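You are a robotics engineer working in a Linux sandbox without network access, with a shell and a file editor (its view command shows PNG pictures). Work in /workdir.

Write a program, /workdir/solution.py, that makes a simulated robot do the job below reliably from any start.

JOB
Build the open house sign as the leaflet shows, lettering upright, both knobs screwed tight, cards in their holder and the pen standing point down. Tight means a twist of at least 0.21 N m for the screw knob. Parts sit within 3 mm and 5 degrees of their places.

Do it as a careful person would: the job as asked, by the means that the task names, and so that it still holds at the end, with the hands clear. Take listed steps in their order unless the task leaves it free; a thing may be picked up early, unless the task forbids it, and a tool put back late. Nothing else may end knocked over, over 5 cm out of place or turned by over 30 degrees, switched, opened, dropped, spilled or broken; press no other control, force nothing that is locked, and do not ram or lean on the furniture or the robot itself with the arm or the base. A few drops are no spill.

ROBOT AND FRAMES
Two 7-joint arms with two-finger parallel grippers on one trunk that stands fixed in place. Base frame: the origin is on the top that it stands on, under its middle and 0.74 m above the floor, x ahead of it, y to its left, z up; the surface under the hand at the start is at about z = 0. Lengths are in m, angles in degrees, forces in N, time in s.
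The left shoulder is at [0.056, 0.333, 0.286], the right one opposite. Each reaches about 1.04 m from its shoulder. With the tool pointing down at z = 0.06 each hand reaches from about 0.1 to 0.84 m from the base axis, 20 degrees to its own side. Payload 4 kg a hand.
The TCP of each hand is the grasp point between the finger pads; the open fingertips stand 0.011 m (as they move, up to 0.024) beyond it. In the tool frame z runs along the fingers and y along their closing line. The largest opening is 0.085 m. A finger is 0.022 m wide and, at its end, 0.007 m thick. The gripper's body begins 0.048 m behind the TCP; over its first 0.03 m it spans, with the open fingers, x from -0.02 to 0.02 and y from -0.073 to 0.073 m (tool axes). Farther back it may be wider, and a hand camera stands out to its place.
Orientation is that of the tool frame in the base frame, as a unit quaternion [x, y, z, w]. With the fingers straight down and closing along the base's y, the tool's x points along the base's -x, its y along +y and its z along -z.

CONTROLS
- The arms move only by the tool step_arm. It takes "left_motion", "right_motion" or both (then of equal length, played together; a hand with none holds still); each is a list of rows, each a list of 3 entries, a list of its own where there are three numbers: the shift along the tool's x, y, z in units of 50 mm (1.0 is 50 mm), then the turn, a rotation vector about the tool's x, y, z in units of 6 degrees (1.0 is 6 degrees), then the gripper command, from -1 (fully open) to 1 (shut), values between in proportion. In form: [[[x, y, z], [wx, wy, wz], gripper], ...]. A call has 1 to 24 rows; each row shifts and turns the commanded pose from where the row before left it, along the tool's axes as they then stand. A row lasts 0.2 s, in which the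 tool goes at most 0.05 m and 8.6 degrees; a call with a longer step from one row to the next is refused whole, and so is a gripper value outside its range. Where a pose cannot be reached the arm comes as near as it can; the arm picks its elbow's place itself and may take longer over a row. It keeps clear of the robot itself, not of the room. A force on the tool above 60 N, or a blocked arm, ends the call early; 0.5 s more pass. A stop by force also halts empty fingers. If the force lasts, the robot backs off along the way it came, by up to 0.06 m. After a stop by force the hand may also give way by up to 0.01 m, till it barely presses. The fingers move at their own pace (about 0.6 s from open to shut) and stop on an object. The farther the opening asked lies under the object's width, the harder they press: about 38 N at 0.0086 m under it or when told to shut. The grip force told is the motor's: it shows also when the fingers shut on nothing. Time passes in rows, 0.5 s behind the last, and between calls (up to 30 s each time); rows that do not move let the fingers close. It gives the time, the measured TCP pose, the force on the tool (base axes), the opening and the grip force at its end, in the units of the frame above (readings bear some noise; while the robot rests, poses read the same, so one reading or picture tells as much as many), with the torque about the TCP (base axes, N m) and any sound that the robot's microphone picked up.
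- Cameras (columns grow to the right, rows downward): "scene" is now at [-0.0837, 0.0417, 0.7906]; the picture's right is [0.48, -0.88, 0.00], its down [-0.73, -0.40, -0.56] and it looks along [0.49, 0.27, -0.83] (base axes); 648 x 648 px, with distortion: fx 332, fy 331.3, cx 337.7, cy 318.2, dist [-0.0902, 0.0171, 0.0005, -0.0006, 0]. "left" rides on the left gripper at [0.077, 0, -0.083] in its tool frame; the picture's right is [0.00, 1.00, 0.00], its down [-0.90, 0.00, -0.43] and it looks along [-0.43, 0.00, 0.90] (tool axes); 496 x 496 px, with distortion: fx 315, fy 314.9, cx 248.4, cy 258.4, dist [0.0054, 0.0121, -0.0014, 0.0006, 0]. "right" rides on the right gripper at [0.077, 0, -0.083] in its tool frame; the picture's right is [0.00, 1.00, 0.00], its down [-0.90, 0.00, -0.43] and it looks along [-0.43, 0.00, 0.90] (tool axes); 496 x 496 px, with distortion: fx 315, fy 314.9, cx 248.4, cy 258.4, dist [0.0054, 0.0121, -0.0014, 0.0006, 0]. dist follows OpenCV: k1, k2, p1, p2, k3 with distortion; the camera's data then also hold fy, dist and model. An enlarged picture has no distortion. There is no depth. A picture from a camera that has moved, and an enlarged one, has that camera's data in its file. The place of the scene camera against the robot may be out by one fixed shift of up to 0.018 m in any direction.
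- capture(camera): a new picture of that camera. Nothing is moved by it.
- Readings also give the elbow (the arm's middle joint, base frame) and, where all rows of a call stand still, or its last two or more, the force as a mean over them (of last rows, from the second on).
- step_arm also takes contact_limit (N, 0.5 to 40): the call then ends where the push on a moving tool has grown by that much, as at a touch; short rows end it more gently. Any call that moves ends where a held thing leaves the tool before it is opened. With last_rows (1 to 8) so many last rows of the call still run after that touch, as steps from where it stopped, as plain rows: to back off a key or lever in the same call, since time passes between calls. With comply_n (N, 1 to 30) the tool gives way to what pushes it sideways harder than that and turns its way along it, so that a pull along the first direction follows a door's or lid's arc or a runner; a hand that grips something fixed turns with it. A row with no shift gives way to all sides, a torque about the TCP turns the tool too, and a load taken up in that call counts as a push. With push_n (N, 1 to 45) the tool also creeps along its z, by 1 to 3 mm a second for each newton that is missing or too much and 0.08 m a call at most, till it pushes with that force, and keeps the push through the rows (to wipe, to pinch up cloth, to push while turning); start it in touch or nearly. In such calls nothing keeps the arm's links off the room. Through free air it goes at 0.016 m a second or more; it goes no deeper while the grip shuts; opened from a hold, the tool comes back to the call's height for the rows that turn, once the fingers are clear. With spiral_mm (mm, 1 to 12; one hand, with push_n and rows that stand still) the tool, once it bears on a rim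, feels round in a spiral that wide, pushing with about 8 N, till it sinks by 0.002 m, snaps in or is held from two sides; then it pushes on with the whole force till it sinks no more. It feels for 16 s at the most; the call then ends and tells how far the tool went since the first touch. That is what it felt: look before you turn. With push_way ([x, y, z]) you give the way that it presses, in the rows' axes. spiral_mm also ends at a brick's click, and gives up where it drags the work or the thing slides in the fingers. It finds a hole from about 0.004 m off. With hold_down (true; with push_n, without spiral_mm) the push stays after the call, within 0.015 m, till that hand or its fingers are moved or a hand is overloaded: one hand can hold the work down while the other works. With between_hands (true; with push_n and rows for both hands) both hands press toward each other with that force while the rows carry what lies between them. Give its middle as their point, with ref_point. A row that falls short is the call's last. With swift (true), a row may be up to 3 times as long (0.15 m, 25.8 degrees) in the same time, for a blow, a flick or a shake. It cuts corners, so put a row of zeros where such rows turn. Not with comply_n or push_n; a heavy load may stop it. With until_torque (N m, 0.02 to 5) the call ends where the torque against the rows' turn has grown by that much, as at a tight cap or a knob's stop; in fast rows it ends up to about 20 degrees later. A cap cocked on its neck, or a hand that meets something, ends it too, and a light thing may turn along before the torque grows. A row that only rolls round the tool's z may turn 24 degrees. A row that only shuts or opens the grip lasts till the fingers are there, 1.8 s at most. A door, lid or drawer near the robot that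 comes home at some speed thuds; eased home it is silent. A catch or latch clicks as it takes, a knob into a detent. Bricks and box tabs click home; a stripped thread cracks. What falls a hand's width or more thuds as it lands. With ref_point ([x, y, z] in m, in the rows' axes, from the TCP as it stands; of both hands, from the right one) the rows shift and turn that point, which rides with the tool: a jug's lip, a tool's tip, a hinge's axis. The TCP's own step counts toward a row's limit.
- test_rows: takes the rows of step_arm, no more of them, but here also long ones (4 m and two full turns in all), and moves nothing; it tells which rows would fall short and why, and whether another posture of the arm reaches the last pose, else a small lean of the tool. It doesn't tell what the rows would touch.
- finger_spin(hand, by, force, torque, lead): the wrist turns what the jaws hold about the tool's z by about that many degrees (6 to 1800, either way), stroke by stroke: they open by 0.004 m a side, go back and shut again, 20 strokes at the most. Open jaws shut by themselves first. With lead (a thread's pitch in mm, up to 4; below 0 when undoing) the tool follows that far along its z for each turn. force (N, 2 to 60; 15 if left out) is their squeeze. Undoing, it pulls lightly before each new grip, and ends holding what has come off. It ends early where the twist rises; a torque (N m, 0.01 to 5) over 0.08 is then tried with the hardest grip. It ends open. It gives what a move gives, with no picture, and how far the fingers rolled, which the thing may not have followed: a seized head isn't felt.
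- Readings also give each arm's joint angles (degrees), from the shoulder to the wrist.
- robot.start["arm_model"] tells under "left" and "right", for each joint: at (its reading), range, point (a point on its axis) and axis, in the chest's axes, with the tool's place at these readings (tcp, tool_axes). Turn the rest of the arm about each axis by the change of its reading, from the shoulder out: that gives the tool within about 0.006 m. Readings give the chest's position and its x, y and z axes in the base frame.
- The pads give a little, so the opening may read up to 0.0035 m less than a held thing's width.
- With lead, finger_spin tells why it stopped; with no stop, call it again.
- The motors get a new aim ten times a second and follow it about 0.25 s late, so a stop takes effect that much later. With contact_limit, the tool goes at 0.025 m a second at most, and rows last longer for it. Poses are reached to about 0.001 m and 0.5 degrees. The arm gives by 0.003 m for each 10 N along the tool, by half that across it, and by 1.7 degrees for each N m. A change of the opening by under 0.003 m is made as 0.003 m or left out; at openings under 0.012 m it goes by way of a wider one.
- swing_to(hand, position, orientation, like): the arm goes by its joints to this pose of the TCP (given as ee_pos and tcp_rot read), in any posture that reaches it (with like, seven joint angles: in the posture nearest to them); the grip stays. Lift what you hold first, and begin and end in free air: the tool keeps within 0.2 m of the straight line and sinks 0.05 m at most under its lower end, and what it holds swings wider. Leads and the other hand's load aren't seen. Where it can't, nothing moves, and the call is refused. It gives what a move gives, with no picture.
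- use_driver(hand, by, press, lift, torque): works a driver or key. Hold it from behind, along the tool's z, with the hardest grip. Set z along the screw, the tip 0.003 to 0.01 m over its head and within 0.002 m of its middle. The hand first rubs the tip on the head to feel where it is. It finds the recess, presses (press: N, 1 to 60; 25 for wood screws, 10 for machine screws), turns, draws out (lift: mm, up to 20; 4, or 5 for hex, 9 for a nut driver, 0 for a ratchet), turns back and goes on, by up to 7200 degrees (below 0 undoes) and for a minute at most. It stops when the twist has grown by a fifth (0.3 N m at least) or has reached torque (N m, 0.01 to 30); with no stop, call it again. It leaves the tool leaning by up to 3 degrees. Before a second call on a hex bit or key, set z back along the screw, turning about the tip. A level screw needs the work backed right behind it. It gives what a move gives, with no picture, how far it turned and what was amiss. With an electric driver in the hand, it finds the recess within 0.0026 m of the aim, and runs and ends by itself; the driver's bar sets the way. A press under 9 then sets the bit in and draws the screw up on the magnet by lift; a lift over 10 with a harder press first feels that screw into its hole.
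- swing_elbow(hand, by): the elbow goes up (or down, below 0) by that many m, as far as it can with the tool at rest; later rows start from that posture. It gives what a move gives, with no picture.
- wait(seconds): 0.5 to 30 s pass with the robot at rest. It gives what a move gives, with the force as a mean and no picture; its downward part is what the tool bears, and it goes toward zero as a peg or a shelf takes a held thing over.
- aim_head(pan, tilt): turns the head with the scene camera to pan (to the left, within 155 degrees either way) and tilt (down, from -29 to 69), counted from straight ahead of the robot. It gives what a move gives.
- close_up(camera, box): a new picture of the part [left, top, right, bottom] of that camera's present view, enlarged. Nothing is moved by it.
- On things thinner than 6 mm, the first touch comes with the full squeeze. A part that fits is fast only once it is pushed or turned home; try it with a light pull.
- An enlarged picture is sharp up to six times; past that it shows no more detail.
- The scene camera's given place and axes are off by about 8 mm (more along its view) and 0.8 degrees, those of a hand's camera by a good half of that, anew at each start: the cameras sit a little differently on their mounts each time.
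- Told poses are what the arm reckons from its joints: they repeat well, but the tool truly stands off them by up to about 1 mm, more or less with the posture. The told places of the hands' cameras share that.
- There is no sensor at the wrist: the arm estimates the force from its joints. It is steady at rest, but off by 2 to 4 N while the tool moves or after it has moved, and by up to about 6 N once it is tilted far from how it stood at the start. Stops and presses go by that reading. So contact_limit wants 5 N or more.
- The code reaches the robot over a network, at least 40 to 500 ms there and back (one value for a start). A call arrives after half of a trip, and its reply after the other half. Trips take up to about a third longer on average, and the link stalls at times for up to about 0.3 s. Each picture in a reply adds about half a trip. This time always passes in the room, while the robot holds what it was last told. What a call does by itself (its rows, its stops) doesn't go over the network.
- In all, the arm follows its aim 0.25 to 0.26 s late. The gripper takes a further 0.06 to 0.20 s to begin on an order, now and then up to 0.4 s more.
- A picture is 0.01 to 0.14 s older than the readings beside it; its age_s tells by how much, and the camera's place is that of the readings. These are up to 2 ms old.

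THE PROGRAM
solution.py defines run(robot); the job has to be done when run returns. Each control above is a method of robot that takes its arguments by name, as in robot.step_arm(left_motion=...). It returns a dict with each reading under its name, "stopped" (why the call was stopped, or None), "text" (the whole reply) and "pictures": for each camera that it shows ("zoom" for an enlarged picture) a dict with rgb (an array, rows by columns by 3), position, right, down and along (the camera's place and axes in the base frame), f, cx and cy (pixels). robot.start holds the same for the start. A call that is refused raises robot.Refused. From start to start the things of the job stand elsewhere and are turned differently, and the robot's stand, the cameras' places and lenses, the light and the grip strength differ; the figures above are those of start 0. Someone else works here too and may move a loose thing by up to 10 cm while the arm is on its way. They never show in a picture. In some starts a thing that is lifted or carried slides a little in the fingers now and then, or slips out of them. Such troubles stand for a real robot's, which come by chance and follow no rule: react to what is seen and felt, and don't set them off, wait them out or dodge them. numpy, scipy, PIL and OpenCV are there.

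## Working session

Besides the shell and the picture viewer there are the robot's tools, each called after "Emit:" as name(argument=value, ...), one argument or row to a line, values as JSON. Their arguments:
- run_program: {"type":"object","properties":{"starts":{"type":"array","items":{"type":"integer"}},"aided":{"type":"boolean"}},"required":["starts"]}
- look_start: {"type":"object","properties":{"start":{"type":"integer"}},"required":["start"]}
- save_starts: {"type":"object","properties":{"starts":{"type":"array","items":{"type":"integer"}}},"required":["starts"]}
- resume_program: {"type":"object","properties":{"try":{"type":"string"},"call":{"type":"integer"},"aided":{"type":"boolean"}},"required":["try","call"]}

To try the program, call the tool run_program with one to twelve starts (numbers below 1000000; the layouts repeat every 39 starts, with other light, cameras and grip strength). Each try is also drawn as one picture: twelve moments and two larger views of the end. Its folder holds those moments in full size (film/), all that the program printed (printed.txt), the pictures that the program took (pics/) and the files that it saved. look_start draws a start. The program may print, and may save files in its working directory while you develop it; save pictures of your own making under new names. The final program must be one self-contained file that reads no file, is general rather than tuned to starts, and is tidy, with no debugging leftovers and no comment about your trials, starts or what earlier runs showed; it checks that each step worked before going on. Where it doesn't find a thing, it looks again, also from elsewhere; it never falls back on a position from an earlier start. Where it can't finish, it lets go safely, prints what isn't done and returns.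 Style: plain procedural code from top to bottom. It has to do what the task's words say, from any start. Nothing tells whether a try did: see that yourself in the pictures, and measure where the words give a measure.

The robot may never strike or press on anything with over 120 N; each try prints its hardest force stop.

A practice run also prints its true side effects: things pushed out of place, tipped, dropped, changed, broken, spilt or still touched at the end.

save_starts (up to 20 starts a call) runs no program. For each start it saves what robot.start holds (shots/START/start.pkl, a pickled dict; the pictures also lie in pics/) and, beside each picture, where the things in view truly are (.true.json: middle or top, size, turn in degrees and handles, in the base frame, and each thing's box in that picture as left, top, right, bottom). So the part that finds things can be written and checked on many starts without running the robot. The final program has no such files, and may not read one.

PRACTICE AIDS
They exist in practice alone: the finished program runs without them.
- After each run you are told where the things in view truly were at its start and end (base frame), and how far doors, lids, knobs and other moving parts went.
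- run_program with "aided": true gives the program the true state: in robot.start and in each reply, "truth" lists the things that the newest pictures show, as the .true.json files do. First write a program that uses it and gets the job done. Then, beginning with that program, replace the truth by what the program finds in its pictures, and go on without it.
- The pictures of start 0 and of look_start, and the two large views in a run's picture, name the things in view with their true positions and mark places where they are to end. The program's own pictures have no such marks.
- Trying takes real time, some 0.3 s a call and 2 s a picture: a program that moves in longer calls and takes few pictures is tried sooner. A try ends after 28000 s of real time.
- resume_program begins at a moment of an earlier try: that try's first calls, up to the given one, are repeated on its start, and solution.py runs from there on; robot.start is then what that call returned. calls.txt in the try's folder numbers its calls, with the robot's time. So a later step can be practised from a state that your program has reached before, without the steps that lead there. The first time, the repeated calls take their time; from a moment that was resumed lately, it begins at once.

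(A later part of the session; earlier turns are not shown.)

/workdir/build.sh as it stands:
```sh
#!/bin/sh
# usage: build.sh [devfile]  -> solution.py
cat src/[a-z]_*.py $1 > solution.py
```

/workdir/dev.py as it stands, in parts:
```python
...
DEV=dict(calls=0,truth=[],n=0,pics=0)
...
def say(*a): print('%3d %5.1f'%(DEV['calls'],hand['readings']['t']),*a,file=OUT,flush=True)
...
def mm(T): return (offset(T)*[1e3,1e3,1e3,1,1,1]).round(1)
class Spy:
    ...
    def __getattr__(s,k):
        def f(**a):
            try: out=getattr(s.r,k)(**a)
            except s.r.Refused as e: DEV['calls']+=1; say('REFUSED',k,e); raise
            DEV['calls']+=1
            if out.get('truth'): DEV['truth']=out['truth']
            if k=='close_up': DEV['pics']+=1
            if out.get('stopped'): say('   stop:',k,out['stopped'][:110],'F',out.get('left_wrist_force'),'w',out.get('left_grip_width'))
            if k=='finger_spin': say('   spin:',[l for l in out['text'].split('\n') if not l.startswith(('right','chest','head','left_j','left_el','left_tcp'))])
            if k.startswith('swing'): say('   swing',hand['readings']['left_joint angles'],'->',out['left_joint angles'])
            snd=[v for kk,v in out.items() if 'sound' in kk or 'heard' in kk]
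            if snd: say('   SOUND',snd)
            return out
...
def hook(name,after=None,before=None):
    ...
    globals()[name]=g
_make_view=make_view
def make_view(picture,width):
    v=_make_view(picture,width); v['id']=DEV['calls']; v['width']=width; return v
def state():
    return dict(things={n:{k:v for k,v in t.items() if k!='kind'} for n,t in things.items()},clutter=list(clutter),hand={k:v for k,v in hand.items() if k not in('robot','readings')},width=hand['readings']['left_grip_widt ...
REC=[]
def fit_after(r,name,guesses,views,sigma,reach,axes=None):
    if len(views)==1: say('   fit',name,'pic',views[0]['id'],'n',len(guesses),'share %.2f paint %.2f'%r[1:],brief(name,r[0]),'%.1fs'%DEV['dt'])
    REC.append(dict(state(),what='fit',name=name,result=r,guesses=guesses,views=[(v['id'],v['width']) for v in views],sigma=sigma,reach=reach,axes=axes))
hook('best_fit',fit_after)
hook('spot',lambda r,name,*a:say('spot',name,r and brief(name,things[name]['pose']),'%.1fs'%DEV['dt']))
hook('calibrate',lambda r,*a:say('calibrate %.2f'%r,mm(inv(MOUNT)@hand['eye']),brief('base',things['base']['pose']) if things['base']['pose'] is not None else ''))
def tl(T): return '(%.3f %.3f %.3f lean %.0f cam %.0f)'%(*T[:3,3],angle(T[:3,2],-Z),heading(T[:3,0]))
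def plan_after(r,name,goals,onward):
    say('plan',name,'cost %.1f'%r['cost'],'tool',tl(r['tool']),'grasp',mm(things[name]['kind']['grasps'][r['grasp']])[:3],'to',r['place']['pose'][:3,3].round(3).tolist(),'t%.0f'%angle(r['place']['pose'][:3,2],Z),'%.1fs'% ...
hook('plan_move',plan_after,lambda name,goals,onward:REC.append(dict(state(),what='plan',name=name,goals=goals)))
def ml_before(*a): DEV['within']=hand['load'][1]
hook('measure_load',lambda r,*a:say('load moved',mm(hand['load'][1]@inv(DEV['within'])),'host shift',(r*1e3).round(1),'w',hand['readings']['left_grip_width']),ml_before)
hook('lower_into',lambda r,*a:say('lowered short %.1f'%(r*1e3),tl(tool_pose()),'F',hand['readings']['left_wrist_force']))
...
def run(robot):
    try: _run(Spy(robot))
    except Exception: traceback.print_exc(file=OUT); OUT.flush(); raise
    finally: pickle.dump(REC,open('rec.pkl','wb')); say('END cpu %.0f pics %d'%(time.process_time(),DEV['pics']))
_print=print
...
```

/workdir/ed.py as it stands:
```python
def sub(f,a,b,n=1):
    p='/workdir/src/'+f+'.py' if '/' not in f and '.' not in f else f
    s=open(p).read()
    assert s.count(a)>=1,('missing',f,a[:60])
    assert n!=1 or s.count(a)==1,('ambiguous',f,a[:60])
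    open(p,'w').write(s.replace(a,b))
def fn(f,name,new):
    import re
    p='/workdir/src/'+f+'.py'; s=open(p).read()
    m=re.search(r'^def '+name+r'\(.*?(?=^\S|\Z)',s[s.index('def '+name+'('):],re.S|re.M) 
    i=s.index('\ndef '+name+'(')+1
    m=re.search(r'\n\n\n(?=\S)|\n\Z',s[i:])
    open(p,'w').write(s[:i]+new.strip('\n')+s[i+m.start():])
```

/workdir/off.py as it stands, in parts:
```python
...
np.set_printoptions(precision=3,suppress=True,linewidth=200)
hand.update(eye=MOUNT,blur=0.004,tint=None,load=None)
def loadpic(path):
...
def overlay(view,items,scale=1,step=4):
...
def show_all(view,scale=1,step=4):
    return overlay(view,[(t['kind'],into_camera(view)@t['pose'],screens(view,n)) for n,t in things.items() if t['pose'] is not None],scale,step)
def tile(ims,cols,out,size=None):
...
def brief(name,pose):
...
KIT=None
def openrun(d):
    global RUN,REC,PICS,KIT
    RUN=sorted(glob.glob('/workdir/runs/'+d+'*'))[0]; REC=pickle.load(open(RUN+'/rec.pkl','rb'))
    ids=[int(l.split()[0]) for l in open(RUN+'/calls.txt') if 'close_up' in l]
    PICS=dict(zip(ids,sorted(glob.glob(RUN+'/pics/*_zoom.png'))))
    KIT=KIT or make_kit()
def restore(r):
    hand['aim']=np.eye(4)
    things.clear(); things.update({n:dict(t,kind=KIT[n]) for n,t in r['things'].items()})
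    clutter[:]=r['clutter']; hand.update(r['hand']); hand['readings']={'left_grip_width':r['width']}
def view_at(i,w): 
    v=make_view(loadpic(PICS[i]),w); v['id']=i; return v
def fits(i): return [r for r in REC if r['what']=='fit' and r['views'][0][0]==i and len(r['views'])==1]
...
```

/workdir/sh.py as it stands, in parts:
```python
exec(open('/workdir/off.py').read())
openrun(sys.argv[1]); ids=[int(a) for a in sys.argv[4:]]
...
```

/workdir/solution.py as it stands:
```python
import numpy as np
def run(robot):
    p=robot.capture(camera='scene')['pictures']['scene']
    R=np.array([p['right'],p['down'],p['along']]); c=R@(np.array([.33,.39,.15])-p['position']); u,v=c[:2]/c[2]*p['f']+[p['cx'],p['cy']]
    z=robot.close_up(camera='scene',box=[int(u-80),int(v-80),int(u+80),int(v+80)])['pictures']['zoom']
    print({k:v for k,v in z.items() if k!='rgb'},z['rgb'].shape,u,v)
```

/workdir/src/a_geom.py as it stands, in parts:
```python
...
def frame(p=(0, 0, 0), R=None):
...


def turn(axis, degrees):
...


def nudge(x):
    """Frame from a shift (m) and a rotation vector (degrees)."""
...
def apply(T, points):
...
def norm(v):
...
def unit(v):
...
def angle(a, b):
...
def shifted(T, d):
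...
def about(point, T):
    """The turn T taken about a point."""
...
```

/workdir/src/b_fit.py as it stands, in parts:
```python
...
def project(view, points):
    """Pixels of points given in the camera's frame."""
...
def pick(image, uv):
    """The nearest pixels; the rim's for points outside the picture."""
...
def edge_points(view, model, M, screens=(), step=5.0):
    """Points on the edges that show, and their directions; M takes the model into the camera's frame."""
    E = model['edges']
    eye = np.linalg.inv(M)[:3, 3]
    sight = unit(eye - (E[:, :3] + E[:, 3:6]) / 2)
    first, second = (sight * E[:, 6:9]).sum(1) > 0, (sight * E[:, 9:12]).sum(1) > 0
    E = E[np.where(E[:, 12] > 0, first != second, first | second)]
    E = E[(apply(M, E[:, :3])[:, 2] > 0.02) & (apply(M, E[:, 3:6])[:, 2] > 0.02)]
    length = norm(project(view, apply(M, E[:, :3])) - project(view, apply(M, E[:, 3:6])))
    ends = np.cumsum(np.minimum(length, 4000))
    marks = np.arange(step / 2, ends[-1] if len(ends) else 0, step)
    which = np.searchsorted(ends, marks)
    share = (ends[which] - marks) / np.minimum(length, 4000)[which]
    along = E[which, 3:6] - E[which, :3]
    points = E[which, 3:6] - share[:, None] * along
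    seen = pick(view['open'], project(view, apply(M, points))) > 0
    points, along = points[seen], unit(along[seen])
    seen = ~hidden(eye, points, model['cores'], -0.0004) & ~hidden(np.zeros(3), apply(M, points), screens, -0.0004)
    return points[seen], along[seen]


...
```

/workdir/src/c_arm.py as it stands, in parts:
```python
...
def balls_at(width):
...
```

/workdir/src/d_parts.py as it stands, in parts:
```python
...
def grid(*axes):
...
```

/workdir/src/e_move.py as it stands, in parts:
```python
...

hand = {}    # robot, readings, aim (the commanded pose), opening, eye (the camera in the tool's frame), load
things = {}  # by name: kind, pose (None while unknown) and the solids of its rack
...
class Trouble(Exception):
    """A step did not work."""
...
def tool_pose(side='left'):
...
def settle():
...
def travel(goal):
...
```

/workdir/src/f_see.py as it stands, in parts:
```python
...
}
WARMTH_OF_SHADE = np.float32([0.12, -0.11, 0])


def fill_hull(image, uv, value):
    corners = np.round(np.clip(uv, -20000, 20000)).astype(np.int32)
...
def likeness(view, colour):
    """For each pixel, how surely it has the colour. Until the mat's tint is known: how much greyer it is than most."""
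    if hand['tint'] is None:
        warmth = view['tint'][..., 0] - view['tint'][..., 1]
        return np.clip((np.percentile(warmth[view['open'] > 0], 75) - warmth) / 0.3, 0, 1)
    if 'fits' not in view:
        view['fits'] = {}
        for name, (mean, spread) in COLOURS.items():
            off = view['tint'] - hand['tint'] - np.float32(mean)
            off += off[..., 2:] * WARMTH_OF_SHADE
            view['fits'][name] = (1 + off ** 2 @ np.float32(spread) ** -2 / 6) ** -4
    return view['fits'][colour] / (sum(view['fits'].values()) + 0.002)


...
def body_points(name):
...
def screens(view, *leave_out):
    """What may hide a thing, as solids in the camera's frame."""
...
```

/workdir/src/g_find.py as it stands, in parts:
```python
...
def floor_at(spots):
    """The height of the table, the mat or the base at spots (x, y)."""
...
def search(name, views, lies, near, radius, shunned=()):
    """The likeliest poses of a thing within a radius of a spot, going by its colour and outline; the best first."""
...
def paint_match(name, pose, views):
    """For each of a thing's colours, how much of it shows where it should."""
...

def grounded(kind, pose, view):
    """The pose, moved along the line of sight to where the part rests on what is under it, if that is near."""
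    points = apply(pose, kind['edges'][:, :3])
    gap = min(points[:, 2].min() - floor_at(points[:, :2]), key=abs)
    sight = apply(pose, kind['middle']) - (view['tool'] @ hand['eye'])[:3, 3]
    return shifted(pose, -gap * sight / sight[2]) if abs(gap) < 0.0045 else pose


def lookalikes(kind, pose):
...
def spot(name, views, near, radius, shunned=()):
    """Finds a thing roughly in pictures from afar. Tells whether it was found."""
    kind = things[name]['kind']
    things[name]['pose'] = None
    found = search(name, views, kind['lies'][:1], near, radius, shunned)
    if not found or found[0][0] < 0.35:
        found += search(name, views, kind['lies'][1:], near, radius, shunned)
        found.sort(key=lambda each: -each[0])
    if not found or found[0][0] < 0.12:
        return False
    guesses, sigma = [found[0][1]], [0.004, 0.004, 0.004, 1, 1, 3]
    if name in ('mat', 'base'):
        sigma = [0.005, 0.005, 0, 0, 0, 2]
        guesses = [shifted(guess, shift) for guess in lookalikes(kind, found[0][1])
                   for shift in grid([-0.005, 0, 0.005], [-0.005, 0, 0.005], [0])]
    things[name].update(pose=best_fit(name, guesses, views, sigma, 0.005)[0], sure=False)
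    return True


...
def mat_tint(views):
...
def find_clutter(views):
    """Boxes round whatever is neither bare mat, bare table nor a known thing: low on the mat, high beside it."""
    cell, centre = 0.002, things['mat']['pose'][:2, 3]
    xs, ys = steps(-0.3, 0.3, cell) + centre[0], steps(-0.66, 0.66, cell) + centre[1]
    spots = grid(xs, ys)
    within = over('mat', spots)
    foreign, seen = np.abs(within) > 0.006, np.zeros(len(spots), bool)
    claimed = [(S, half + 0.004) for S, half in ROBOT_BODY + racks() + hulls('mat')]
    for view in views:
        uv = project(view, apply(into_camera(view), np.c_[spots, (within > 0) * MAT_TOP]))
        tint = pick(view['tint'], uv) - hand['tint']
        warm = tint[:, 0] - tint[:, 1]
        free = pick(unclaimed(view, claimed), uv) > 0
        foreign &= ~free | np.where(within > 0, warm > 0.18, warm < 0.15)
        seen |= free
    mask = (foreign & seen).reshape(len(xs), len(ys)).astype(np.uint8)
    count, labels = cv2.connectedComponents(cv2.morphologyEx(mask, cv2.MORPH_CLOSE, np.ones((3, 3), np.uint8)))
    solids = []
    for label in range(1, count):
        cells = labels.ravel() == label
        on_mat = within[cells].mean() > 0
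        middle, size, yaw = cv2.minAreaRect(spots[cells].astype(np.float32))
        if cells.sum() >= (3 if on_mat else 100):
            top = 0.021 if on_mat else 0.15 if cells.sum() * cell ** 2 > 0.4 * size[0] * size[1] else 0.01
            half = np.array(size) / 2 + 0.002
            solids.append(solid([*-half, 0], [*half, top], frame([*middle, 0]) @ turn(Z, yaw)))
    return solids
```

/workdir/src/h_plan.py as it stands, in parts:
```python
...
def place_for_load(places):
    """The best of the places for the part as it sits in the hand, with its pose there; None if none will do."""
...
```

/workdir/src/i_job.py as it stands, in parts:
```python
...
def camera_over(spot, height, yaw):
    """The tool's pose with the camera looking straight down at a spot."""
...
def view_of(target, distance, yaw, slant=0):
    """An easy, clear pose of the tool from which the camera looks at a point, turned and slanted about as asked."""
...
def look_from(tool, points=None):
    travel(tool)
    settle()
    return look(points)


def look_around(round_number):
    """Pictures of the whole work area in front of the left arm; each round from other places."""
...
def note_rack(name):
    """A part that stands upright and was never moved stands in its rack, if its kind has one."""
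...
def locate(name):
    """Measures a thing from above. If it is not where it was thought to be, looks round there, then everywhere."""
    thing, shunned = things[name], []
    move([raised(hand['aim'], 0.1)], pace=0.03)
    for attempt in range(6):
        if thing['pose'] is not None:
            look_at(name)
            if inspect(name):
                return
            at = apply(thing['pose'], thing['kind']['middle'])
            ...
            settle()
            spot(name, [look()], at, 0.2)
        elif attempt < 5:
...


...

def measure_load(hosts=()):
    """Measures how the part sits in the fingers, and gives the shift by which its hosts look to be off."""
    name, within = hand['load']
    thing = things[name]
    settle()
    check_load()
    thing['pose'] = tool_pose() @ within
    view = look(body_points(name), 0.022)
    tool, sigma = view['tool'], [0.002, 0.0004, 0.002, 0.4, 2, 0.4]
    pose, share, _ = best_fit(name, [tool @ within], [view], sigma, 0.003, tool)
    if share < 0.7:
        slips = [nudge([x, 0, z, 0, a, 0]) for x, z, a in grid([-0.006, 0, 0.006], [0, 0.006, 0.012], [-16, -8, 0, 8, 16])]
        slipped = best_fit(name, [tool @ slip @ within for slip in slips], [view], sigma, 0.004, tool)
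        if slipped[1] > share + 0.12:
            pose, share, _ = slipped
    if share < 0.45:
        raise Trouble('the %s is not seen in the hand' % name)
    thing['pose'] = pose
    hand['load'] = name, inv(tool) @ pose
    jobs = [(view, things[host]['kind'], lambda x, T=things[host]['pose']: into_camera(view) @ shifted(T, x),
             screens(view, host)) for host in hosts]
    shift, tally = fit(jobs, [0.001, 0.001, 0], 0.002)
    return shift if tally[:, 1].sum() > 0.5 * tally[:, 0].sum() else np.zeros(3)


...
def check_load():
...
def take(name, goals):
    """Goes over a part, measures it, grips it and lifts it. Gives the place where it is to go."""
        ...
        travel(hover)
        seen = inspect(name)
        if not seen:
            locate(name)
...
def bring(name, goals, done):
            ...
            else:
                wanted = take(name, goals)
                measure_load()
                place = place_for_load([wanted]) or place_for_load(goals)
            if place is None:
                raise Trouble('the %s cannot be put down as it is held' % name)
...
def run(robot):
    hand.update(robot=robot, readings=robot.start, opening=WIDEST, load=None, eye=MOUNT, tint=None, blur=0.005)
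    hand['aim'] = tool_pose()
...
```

View /workdir/a.png

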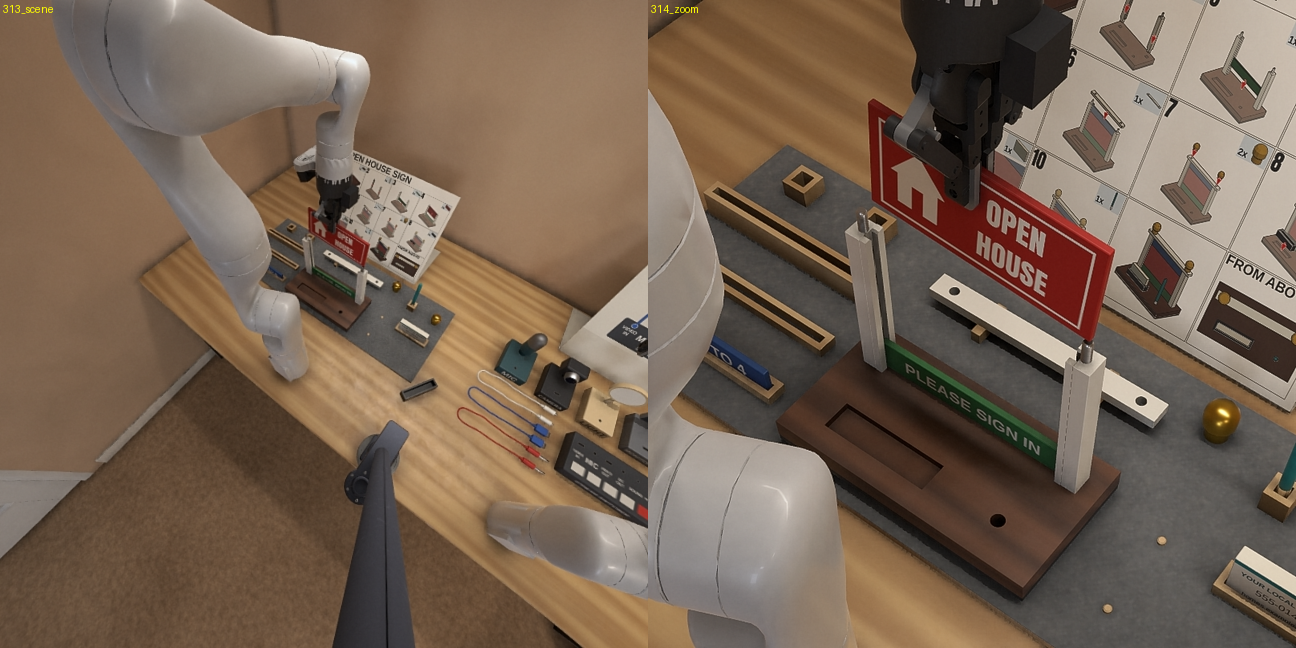

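```bash
cd /workdir && python - <<'E'
exec(open('/workdir/ed.py').read())
# ---- views
fn('f_see','make_view','''
def blind_spots(camera):
    """The parts of the left arm that may be in a camera's way, as groups of balls in the base frame."""
    readings = hand['readings']
    balls = balls_at(readings['left_grip_width']).astype(float)
    y, z = balls[:, 1].copy(), balls[:, 2].copy()
    balls[:, :3] = apply(tool_pose(), balls[:, :3])
    groups = [balls[(side * y >= 0) & (z > -0.085)] for side in (-1, 1)]
    if camera == 'scene':
        joints = [SHOULDER * [1, 1, 0], SHOULDER, readings['left_elbow'], balls[-1, :3]]
        groups += [np.c_[[a, b], [radius, radius]] for a, b, radius in zip(joints, joints[1:], (0.055, 0.07, 0.07))]
        groups.append(balls[z < -0.075])
    return groups


def make_view(picture, camera, blind):
    """A picture made ready for use; 'open' marks where the arm is not in the way."""
    rgb = picture['rgb'].astype(np.float32)
    image = cv2.GaussianBlur(np.sqrt(rgb + 10) / 5, (0, 0), 0.8)
    logs = np.log(cv2.GaussianBlur(rgb, (0, 0), 0.8) + 8)
    view = dict(image=image, faint=max(1.5 * np.median(norm(image[:, 2:] - image[:, :-2])), 0.025),
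                tint=np.dstack([logs[..., 0] - logs[..., 1], logs[..., 2] - logs[..., 1], logs.mean(2)]),
                camera=camera, told=told_pose(picture), f=picture['f'],
                centre=np.array([picture['cx'], picture['cy']]), open=np.zeros(rgb.shape[:2], np.uint8))
    palm = int(picture['cy'] + 0.7 * picture['f']) if camera == 'left' else len(rgb)
    view['open'][3:min(palm, len(rgb) - 3), 3:-3] = 1
    for balls in blind:
        rims = balls[:, None, :3] + (balls[:, None, 3:] + lenses[camera]['doubt']) * unit(grid(*[[-1, 0, 1]] * 3))
        points = apply(into_camera(view), rims.reshape(-1, 3))
        fill_hull(view['open'], project(view, points[points[:, 2] > 0.015]), 0)
    return view
''')
fn('f_see','look','''
def look(camera, points=None, margin=0.012):
    """A picture with the arm at rest, enlarged to the given points."""
    first = hand['robot'].start['pictures'][camera]
    size = full = len(first['rgb'])
    corner = np.zeros(2)
    if points is not None:
        told = tool_pose() @ MOUNT if camera == 'left' else told_pose(first)
        seen = apply(inv(told @ lenses[camera]['error']), points)
        uv = project(dict(f=first['f'], centre=np.array([first['cx'], first['cy']])), seen)
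        rim = margin * first['f'] / np.maximum(seen[:, 2:], 0.03)
        lo, hi = np.clip((uv - rim).min(0), 0, full), np.clip((uv + rim).max(0), 0, full)
        size = int(np.clip((hi - lo).max(), full / 6 + 1, full))
        corner = np.clip((lo + hi - size) / 2, 0, full - size)
    left, top = (int(c) for c in corner)
    picture = hand['robot'].close_up(camera=camera, box=[left, top, left + size, top + size])['pictures']['zoom']
    return make_view(picture, camera, blind_spots(camera))
''')
fn('f_see','into_camera','''
def told_pose(picture):
    axes = np.array([picture['right'], picture['down'], picture['along']]).T
    return frame(picture['position'], Rotation.from_matrix(axes).as_matrix())


def into_camera(view):
    return inv(view['told'] @ lenses[view['camera']]['error'])
''')
sub('f_see',"""    if hand['tint'] is None:
""","""    mat = lenses[view['camera']]['tint']
    if mat is None:
""")
sub('f_see',"off = view['tint'] - hand['tint'] - np.float32(mean)","off = view['tint'] - mat - np.float32(mean)")
sub('f_see',"""WARMTH_OF_SHADE = np.float32([0.12, -0.11, 0])
""","""WARMTH_OF_SHADE = np.float32([0.12, -0.11, 0])

lenses = {}  # by camera: its error against the told pose, the doubt (m) that is left, and the mat's tint in it
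""")
sub('e_move',"opening, eye (the camera in the tool's frame), load","opening, load (a part's name and its pose in the tool's frame)")
sub('g_find',"(view['tool'] @ hand['eye'])[:3, 3]","inv(into_camera(view))[:3, 3]")
sub('g_find',"pick(view['tint'], uv) - hand['tint']","pick(view['tint'], uv) - lenses['left']['tint']")
fn('g_find','calibrate','''
def calibrate(views, names, sigma, reach, loose):
    """Finds the error of a camera's told pose from flat things, whose own places may be off by loose.

    Gives the share of their edges that was found."""
    def moved(name, x):
        dx, dy, yaw = x[6:].reshape(-1, 3)[names.index(name)]
        return things[name]['pose'] @ nudge([dx, dy, 0, 0, 0, yaw])

    def placing(view, name):
        return lambda x: inv(nudge(x)) @ into_camera(view) @ moved(name, x)

    jobs = [(view, things[name]['kind'], placing(view, name), screens(view, name)) for view in views for name in names]
    x, tally = fit(jobs, [sigma] * 3 + [sigma * 100] * 3 + [loose, loose, loose * 200] * len(names), reach)
    lens = lenses[views[0]['camera']]
    lens['error'] = lens['error'] @ nudge(x)
    for name in names:
        things[name]['pose'] = moved(name, x)
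    return tally[:, 1].sum() / (tally[:, 0].sum() + 3)
''')
fn('g_find','best_fit','''
def fit_thing(name, guess, views, sigma, reach, axes=None, hosts=()):
    """Lays a thing on its edges from a guess that is good to sigma (shifts and turns along the axes).

    The hosts may shift together over the table, and the head's view a little against the hand's. Gives the pose,
    the share of edges found, the match of the colours, a score from both, and the hosts' shift and share."""
    kind = things[name]['kind']
    pivot = frame(apply(guess, kind['middle']), None if axes is None else axes[:3, :3])
    rest = inv(pivot) @ guess

    def placing(view, host):
        M, head = into_camera(view), view['camera'] == 'scene'
        if host:
            return lambda x: M @ shifted(things[host]['pose'], x[6:9] + head * x[9:])
        return lambda x: M @ shifted(pivot, head * x[9:]) @ nudge(x) @ rest

    jobs = [(view, things[each or name]['kind'], placing(view, each), screens(view, each or name))
            for each in (None, *hosts) for view in views]
    slack = 0.001 * bool(hosts)
    x, tally = fit(jobs, [*sigma, slack, slack, 0, *[slack * (len(views) > 1)] * 3], reach)
    (points, found), (host_points, host_found) = tally[:len(views)].sum(0), tally[len(views):].sum(0)
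    pose = pivot @ nudge(x) @ rest
    paint = paint_match(name, pose, views)
    return dict(pose=pose, points=points, share=found / (points + 3), paint=paint[0],
                score=found / (points + 20) + 0.3 * sum(paint), shift=x[6:9], host_share=host_found / (host_points + 3))


def best_fit(name, guesses, views, sigma, reach, axes=None):
    return max((fit_thing(name, guess, views, sigma, reach, axes) for guess in guesses), key=lambda each: each['score'])
''')
sub('g_find',"best_fit(name, guesses, views, sigma, 0.005)[0]","best_fit(name, guesses, views, sigma, 0.005)['pose']")
sub('g_find',"""    guesses, sigma = [found[0][1]], [0.004, 0.004, 0.004, 1, 1, 3]
    if name in ('mat', 'base'):
        sigma = [0.005, 0.005, 0, 0, 0, 2]
""","""    guesses = [found[0][1]]
    if name in ('mat', 'base'):
""")
sub('g_find',"best_fit(name, guesses, views, sigma, 0.005)","best_fit(name, guesses, views, [0.005, 0.005, 0, 0, 0, 3], 0.005)")
fn('g_find','grounded','''
def levelled(kind, pose):
    """The pose in which the part rests on what is under it, if that is near the given one; else None."""
    for rest in kind['lies'] + kind['rests']:
        for turned in (rest, rest @ turn(Z, 180), rest @ turn(Z, 90), rest @ turn(Z, -90)):
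            up = pose[:3, :3] @ turned[2, :3]
            if kind['twins'] is ALL_ROUND and rest[2, 2] < 0.99:
                up = Z - pose[2, 2] * pose[:3, 2]
            if angle(up, Z) < 6:
                middle = apply(pose, kind['middle'])
                level = about(middle, turn(unit(np.cross(up, Z)), angle(up, Z))) @ pose
                gap = apply(level, kind['edges'][:, :3])[:, 2].min() - floor_at(middle[None, :2])[0] - rest[2, 3]
                if abs(gap) < 0.004:
                    return shifted(level, -gap * Z)
    return None
''')
sub('b_fit',"""    length = norm(project(view, apply(M, E[:, :3])) - project(view, apply(M, E[:, 3:6])))
    ends = np.cumsum(np.minimum(length, 4000))
""","""    length = np.minimum(norm(project(view, apply(M, E[:, :3])) - project(view, apply(M, E[:, 3:6]))), 4000)
    size, square = norm(E[:, :3] - E[:, 3:6]), np.abs(E[:, 6:12]).sum(1) == 2
    length *= np.where(square & (size > 0.005), np.sqrt(size.max(initial=0) / size) ** 0.8, 1)
    ends = np.cumsum(length)
""")
sub('b_fit',"share = (ends[which] - marks) / np.minimum(length, 4000)[which]","share = (ends[which] - marks) / length[which]")
sub('b_fit','''    """Points on the edges that show, and their directions; M takes the model into the camera's frame."""''',
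'''    """Points on the edges that show, closer on short ones, and their directions; M leads into the camera's frame."""''')
# ---- job
sub('i_job',"    return look(points)\n","    return look('left', points)\n")
fn('i_job','survey','''
def calibrate_hand_camera():
    """Finds the mat, the base and the camera's true place on the hand. Gives the pictures of the whole work area."""
    for round_number in range(3):
        lenses['left'] = dict(error=np.eye(4), doubt=0.005, tint=None)
        things['mat']['pose'] = things['base']['pose'] = None
        views = look_around(round_number)
        if not spot('mat', views, SHOULDER + 0.3 * X, 0.3):
            continue
        lenses['left']['tint'] = mat_tint(views)
        by_tint = [dict(view, image=view['tint'][..., :2].copy(), faint=0.1) for view in views]
        calibrate(by_tint, ['mat'], 0.007, 0.03, 0.007)
        if (spot('base', views, things['mat']['pose'][:3, 3], 0.35)
                and calibrate(views, ['mat', 'base'], 0.003, 0.005, 0.003) > 0.6):
            return views
    raise Trouble('the mat and the base were not found')


def calibrate_head_camera():
    """Finds the head camera's true place from the mat and the base, with the arm out of its way."""
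    base = things['base']['pose']
    for bearing in (55, 75, 35):
        lens = lenses['scene'] = dict(error=np.eye(4), doubt=0.015, tint=None)
        travel(camera_over(SHOULDER + apply(turn(Z, bearing), 0.4 * X), 0.55, bearing - 140))
        settle()
        views = [look('scene', body_points(name), 0.05) for name in ('mat', 'base')]
        lens['tint'] = mat_tint(views[:1])
        found = spot('base', views[1:], base[:3, 3], 0.06)
        seems, things['base']['pose'] = things['base']['pose'], base
        if found:
            seems = max(lookalikes(things['base']['kind'], seems), key=lambda pose: pose[:3, 0] @ base[:3, 0])
            lens['error'] = inv(views[0]['told']) @ base @ inv(seems) @ views[0]['told']
            calibrate(views, ['mat', 'base'], 0.015, 0.012, 0)
            if calibrate(views, ['mat', 'base'], 0.005, 0.003, 0) > 0.5:
                lens['doubt'] = 0.002
                return
    raise Trouble('the head camera does not show the base')


def survey():
    """Finds the mat, the base, the cameras' true places, the parts and whatever else stands about."""
    views = calibrate_hand_camera()
    for name in list(things)[2:]:
        spot(name, views, things['mat']['pose'][:3, 3], 0.5)
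        note_rack(name)
    near = [look_from(view_of(things['base']['pose'][:3, 3], 0.25, yaw, slant), body_points('base'))
            for yaw, slant in ((90, 0), (180, -30), (-90, -10))]
    calibrate(near + views, ['base'], 0.003, 0.004, 0.003)
    calibrate(near + views, ['mat', 'base'], 0.002, 0.001, 0.002)
    lenses['left']['doubt'] = 0.0015
    calibrate_head_camera()
    for name in list(things)[2:]:
        if things[name]['pose'] is None:
            locate(name)
    clutter[:] = find_clutter(views)
''')
sub('i_job',"spot(name, [look()], at, 0.2)","spot(name, [look('left')], at, 0.2)")
fn('i_job','inspect','''
def both_views(points, margin):
    settle()
    return [look(camera, points, margin) for camera in ('left', 'scene')]


def convincing(found):
    return found['share'] > 0.5 and found['share'] + found['paint'] > 0.85


def inspect(name):
    """Measures a thing with both cameras from where the hand is now. Tells whether it was seen."""
    thing = things[name]
    kind, expected = thing['kind'], thing['pose']
    views = both_views(body_points(name), 0.012 if thing['sure'] else 0.03)
    found = fit_thing(name, expected, views, [0.002] * 3 + [2] * 3, 0.003)
    if not thing['sure'] or found['share'] < 0.7 or not convincing(found):
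        near = search(name, views, kind['lies'], apply(expected, kind['middle']), 0.04)
        starts = [expected] + [pose for score, pose in near[:5 if kind['lumps'] else 2] if score > 0.6 * near[0][0]]
        guesses = [guess for start in starts for guess in lookalikes(kind, start)]
        other = best_fit(name, guesses, views, [0.004, 0.004, 0.0015, 3, 3, 6], 0.005)
        other = fit_thing(name, other['pose'], views, [0.003] * 3 + [4] * 3, 0.002)
        found = other if other['score'] > found['score'] + 0.05 * thing['sure'] else found
    level = levelled(kind, found['pose'])
    if level is not None:
        other = fit_thing(name, level, views, [0.003, 0.003, 0, 0, 0, 3], 0.004)
        found = other if other['score'] > found['score'] - 0.15 else found
    thing['sure'] = convincing(found)
    if thing['sure']:
        thing['pose'] = found['pose']
        note_rack(name)
    return thing['sure']


def confirm(name):
    """Checks with the hand's camera that a thing is still where it was measured, and trims that place."""
    thing = things[name]
    settle()
    found = fit_thing(name, thing['pose'], [look('left', body_points(name))], [0.001, 0.001, 0, 0, 0, 1], 0.003)
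    thing['sure'] = convincing(found)
    if thing['sure']:
        thing['pose'] = found['pose']
    return thing['sure']
''')
fn('i_job','measure_load','''
def measure_load(hosts=()):
    """Measures how the part sits in the fingers, and gives the shift by which its hosts look to be off."""
    name, within = hand['load']
    thing = things[name]
    thing['pose'] = hand['aim'] @ within
    views = both_views(body_points(name), 0.025)
    check_load()
    tool, sigma = views[0]['told'] @ inv(MOUNT), [0.002, 0.0004, 0.002, 0.4, 2, 0.4]
    thing['pose'] = tool @ within
    found = fit_thing(name, thing['pose'], views, sigma, 0.003, tool, hosts)
    if found['share'] < 0.7:
        slips = grid([-0.006, 0, 0.006], [0], [0, 0.006, 0.012], [0], [-20, -10, 0, 10, 20], [0])
        pads = frame(0.012 * Z)
        guesses = [tool @ pads @ nudge(slip) @ inv(pads) @ within for slip in slips]
        thing['pose'] = best_fit(name, guesses, views, sigma, 0.005, tool)['pose']
        other = fit_thing(name, thing['pose'], views, sigma, 0.002, tool, hosts)
        found = other if other['score'] > found['score'] + 0.08 else found
    if found['share'] < 0.45:
        raise Trouble('the %s is not seen in the hand' % name)
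    thing['pose'] = found['pose']
    hand['load'] = name, inv(tool) @ found['pose']
    return found['shift'] * (found['host_share'] > 0.5)
''')
sub('i_job',"""        seen = inspect(name)
""","""        seen = confirm(name) or inspect(name)
""")
sub('i_job',"""                wanted = take(name, goals)
                measure_load()
                place = place_for_load([wanted]) or place_for_load(goals)
""","""                place = place_for_load([take(name, goals)]) or place_for_load(goals)
""")
sub('i_job',"load=None, eye=MOUNT, tint=None, blur=0.005)","load=None)")
# ---- dev
s=open('/workdir/dev.py').read()
a=s.index('_make_view=make_view'); b=s.index('def tl(T)')
s=s[:a]+'''_make_view=make_view
VIEWS={}
def make_view(picture,camera,blind):
    v=_make_view(picture,camera,blind); v['id']=DEV['calls']; VIEWS[v['id']]=(camera,[b.astype(np.float32) for b in blind],dict(lenses[camera])); return v
def state():
    return dict(things={n:{k:v for k,v in t.items() if k!='kind'} for n,t in things.items()},clutter=list(clutter),hand={k:v for k,v in hand.items() if k not in('robot','readings')},width=hand['readings']['left_grip_width'],truth=DEV['truth'],call=DEV['calls'],lenses={k:dict(v) for k,v in lenses.items()})
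REC=[]; DEV['depth']=0
def show_fit(r,name,guesses,views,sigma,reach,axes=None,hosts=()):
    if len(views)<3: say('   fit',name,'pic',views[0]['id'],'n',len(guesses),'sh %.2f p %.2f'%(r['share'],r['paint']),brief(name,r['pose']),'host %.2f'%r['host_share'] if hosts else '')
    REC.append(dict(state(),what='fit',name=name,result=r,guesses=guesses,views=[v['id'] for v in views],sigma=sigma,reach=reach,axes=axes,hosts=hosts))
def bf_after(*a): DEV['depth']=0; show_fit(*a)
hook('best_fit',bf_after,lambda *a:DEV.update(depth=1))
hook('fit_thing',lambda r,name,guess,*a:DEV['depth'] or show_fit(r,name,[guess],*a))
hook('spot',lambda r,name,*a:say('spot',name,r and brief(name,things[name]['pose']),'%.1fs'%DEV['dt']))
hook('calibrate',lambda r,v,*a:say('calibrate %.2f'%r,mm(lenses[v[0]['camera']]['error']),brief('base',things['base']['pose']) if things['base']['pose'] is not None else ''))
'''+s[b:]
s=s.replace("pickle.dump(REC,","pickle.dump((REC,VIEWS),").replace("'stop:',k,out['stopped'][:110]","'stop:',k,out['stopped'][:110]")
s=s.replace("say('   stop:',k,out['stopped'][:110],","say('   stop:',k,'contact' if 'as much as was asked' in out['stopped'] else out['stopped'][:110],")
open('/workdir/dev.py','w').write(s)
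s=open('/workdir/off.py').read()
s=s.replace("hand.update(eye=MOUNT,blur=0.004,tint=None,load=None)","hand.update(load=None)")
s=s.replace("global RUN,REC,PICS,KIT","global RUN,REC,PICS,KIT,VIEWS").replace("REC=pickle.load","REC,VIEWS=pickle.load")
s=s[:s.index('def view_at')].replace("clutter[:]=r['clutter'];","clutter[:]=r['clutter']; lenses.update({k:dict(v) for k,v in r['lenses'].items()});")+'''def view_at(i):
    cam,blind,lens=VIEWS[i]; keep=lenses.get(cam); lenses[cam]=lens
    v=make_view(loadpic(PICS[i]),cam,blind); v['id']=i; lenses[cam]=keep or lens; return v
def fits(i): return [r for r in REC if r['what']=='fit' and i in r['views']]
def shot(i,k=-1,others=False):
    r=fits(i)[k]; restore(r); v=view_at(i); things[r['name']]['pose']=r['result']['pose']
    names=[n for n in things if things[n]['pose'] is not None] if others else [r['name'],*r['hosts']]
    im=overlay(v,[(things[n]['kind'],into_camera(v)@things[n]['pose'],screens(v,n)) for n in names],1,6)
    cv2.putText(im,'%d %.2f'%(i,r['result']['share']),(5,30),0,1,(255,255,0),2); return im
'''
open('/workdir/off.py','w').write(s)
E
grep -n "eye'\]\|'blur'\|hand\['tint\|view\['tool" src/*; ./build.sh dev.py; python -m pyflakes solution.py 2>&1 | head
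```

```text
python3.13: No module named pyflakes
```

Emit:
run_program(
  starts=[7],
  aided=true,
)

```text
start 7: the program ran to its end; ended at 514 s after 360 calls; force stops 0; side effects: none; picture: runs/016_start7/film.png
truly, at the start (base frame, m): grooved post middle [0.455, 0.69, 0.101], turned -90.0 degrees; grooved post middle [0.455, 0.6, 0.101], turned 90.0 degrees; green sign strip middle [0.325, 0.645, 0.023], turned -90.0 degrees; red sign panel middle [0.39, 0.645, 0.051], turned -90.0 degrees; blue sign strip middle [0.26, 0.645, 0.023], turned -90.0 degrees; cap rail middle [0.43, 0.39, 0.025], turned -90.0 degrees; card holder middle [0.207, 0.004, 0.014], turned 148.0 degrees; business card pack middle [0.34, 0.105, 0.034], turned -90.0 degrees; guest pen middle [0.425, 0.155, 0.072], turned -90.0 degrees; screw knob middle [0.229, 0.169, 0.023], turned -148.0 degrees; screw knob middle [0.44, 0.237, 0.023], turned 60.0 degrees; studio microphone middle [0.45, -0.188, 0.069], turned -90.0 degrees; sign parts board middle [0.355, 0.39, 0.017], turned -90.0 degrees; white lead middle [0.362, -0.203, 0.003]; sign leaflet middle [0.614, 0.402, 0.133], turned -91.0 degrees; sign base middle [0.295, 0.39, 0.021], turned -90.0 degrees
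truly, at the end (base frame, m): grooved post middle [0.33, 0.488, 0.109], turned -90.0 degrees; grooved post middle [0.33, 0.292, 0.109], turned 90.0 degrees; green sign strip middle [0.33, 0.39, 0.049], turned -90.0 degrees; red sign panel middle [0.329, 0.389, 0.107], turned -90.0 degrees; blue sign strip middle [0.33, 0.39, 0.165], turned -90.0 degrees; cap rail middle [0.331, 0.391, 0.187], turned -90.0 degrees; card holder middle [0.207, 0.004, 0.014], turned 148.0 degrees; business card pack middle [0.34, 0.105, 0.034], turned -90.0 degrees; guest pen middle [0.425, 0.155, 0.072], turned -90.0 degrees; screw knob middle [0.255, 0.15, 0.027], turned 17.0 degrees; screw knob middle [0.456, 0.231, 0.027], turned -62.0 degrees; desk camera middle [0.45, -0.313, 0.051], turned -90.0 degrees; white plug middle [0.345, -0.322, 0.006], turned 180.0 degrees; white plug middle [0.379, -0.322, 0.006], turned -180.0 degrees; blue plug middle [0.313, -0.322, 0.006], turned 180.0 degrees; studio microphone middle [0.45, -0.188, 0.069], turned -90.0 degrees
```

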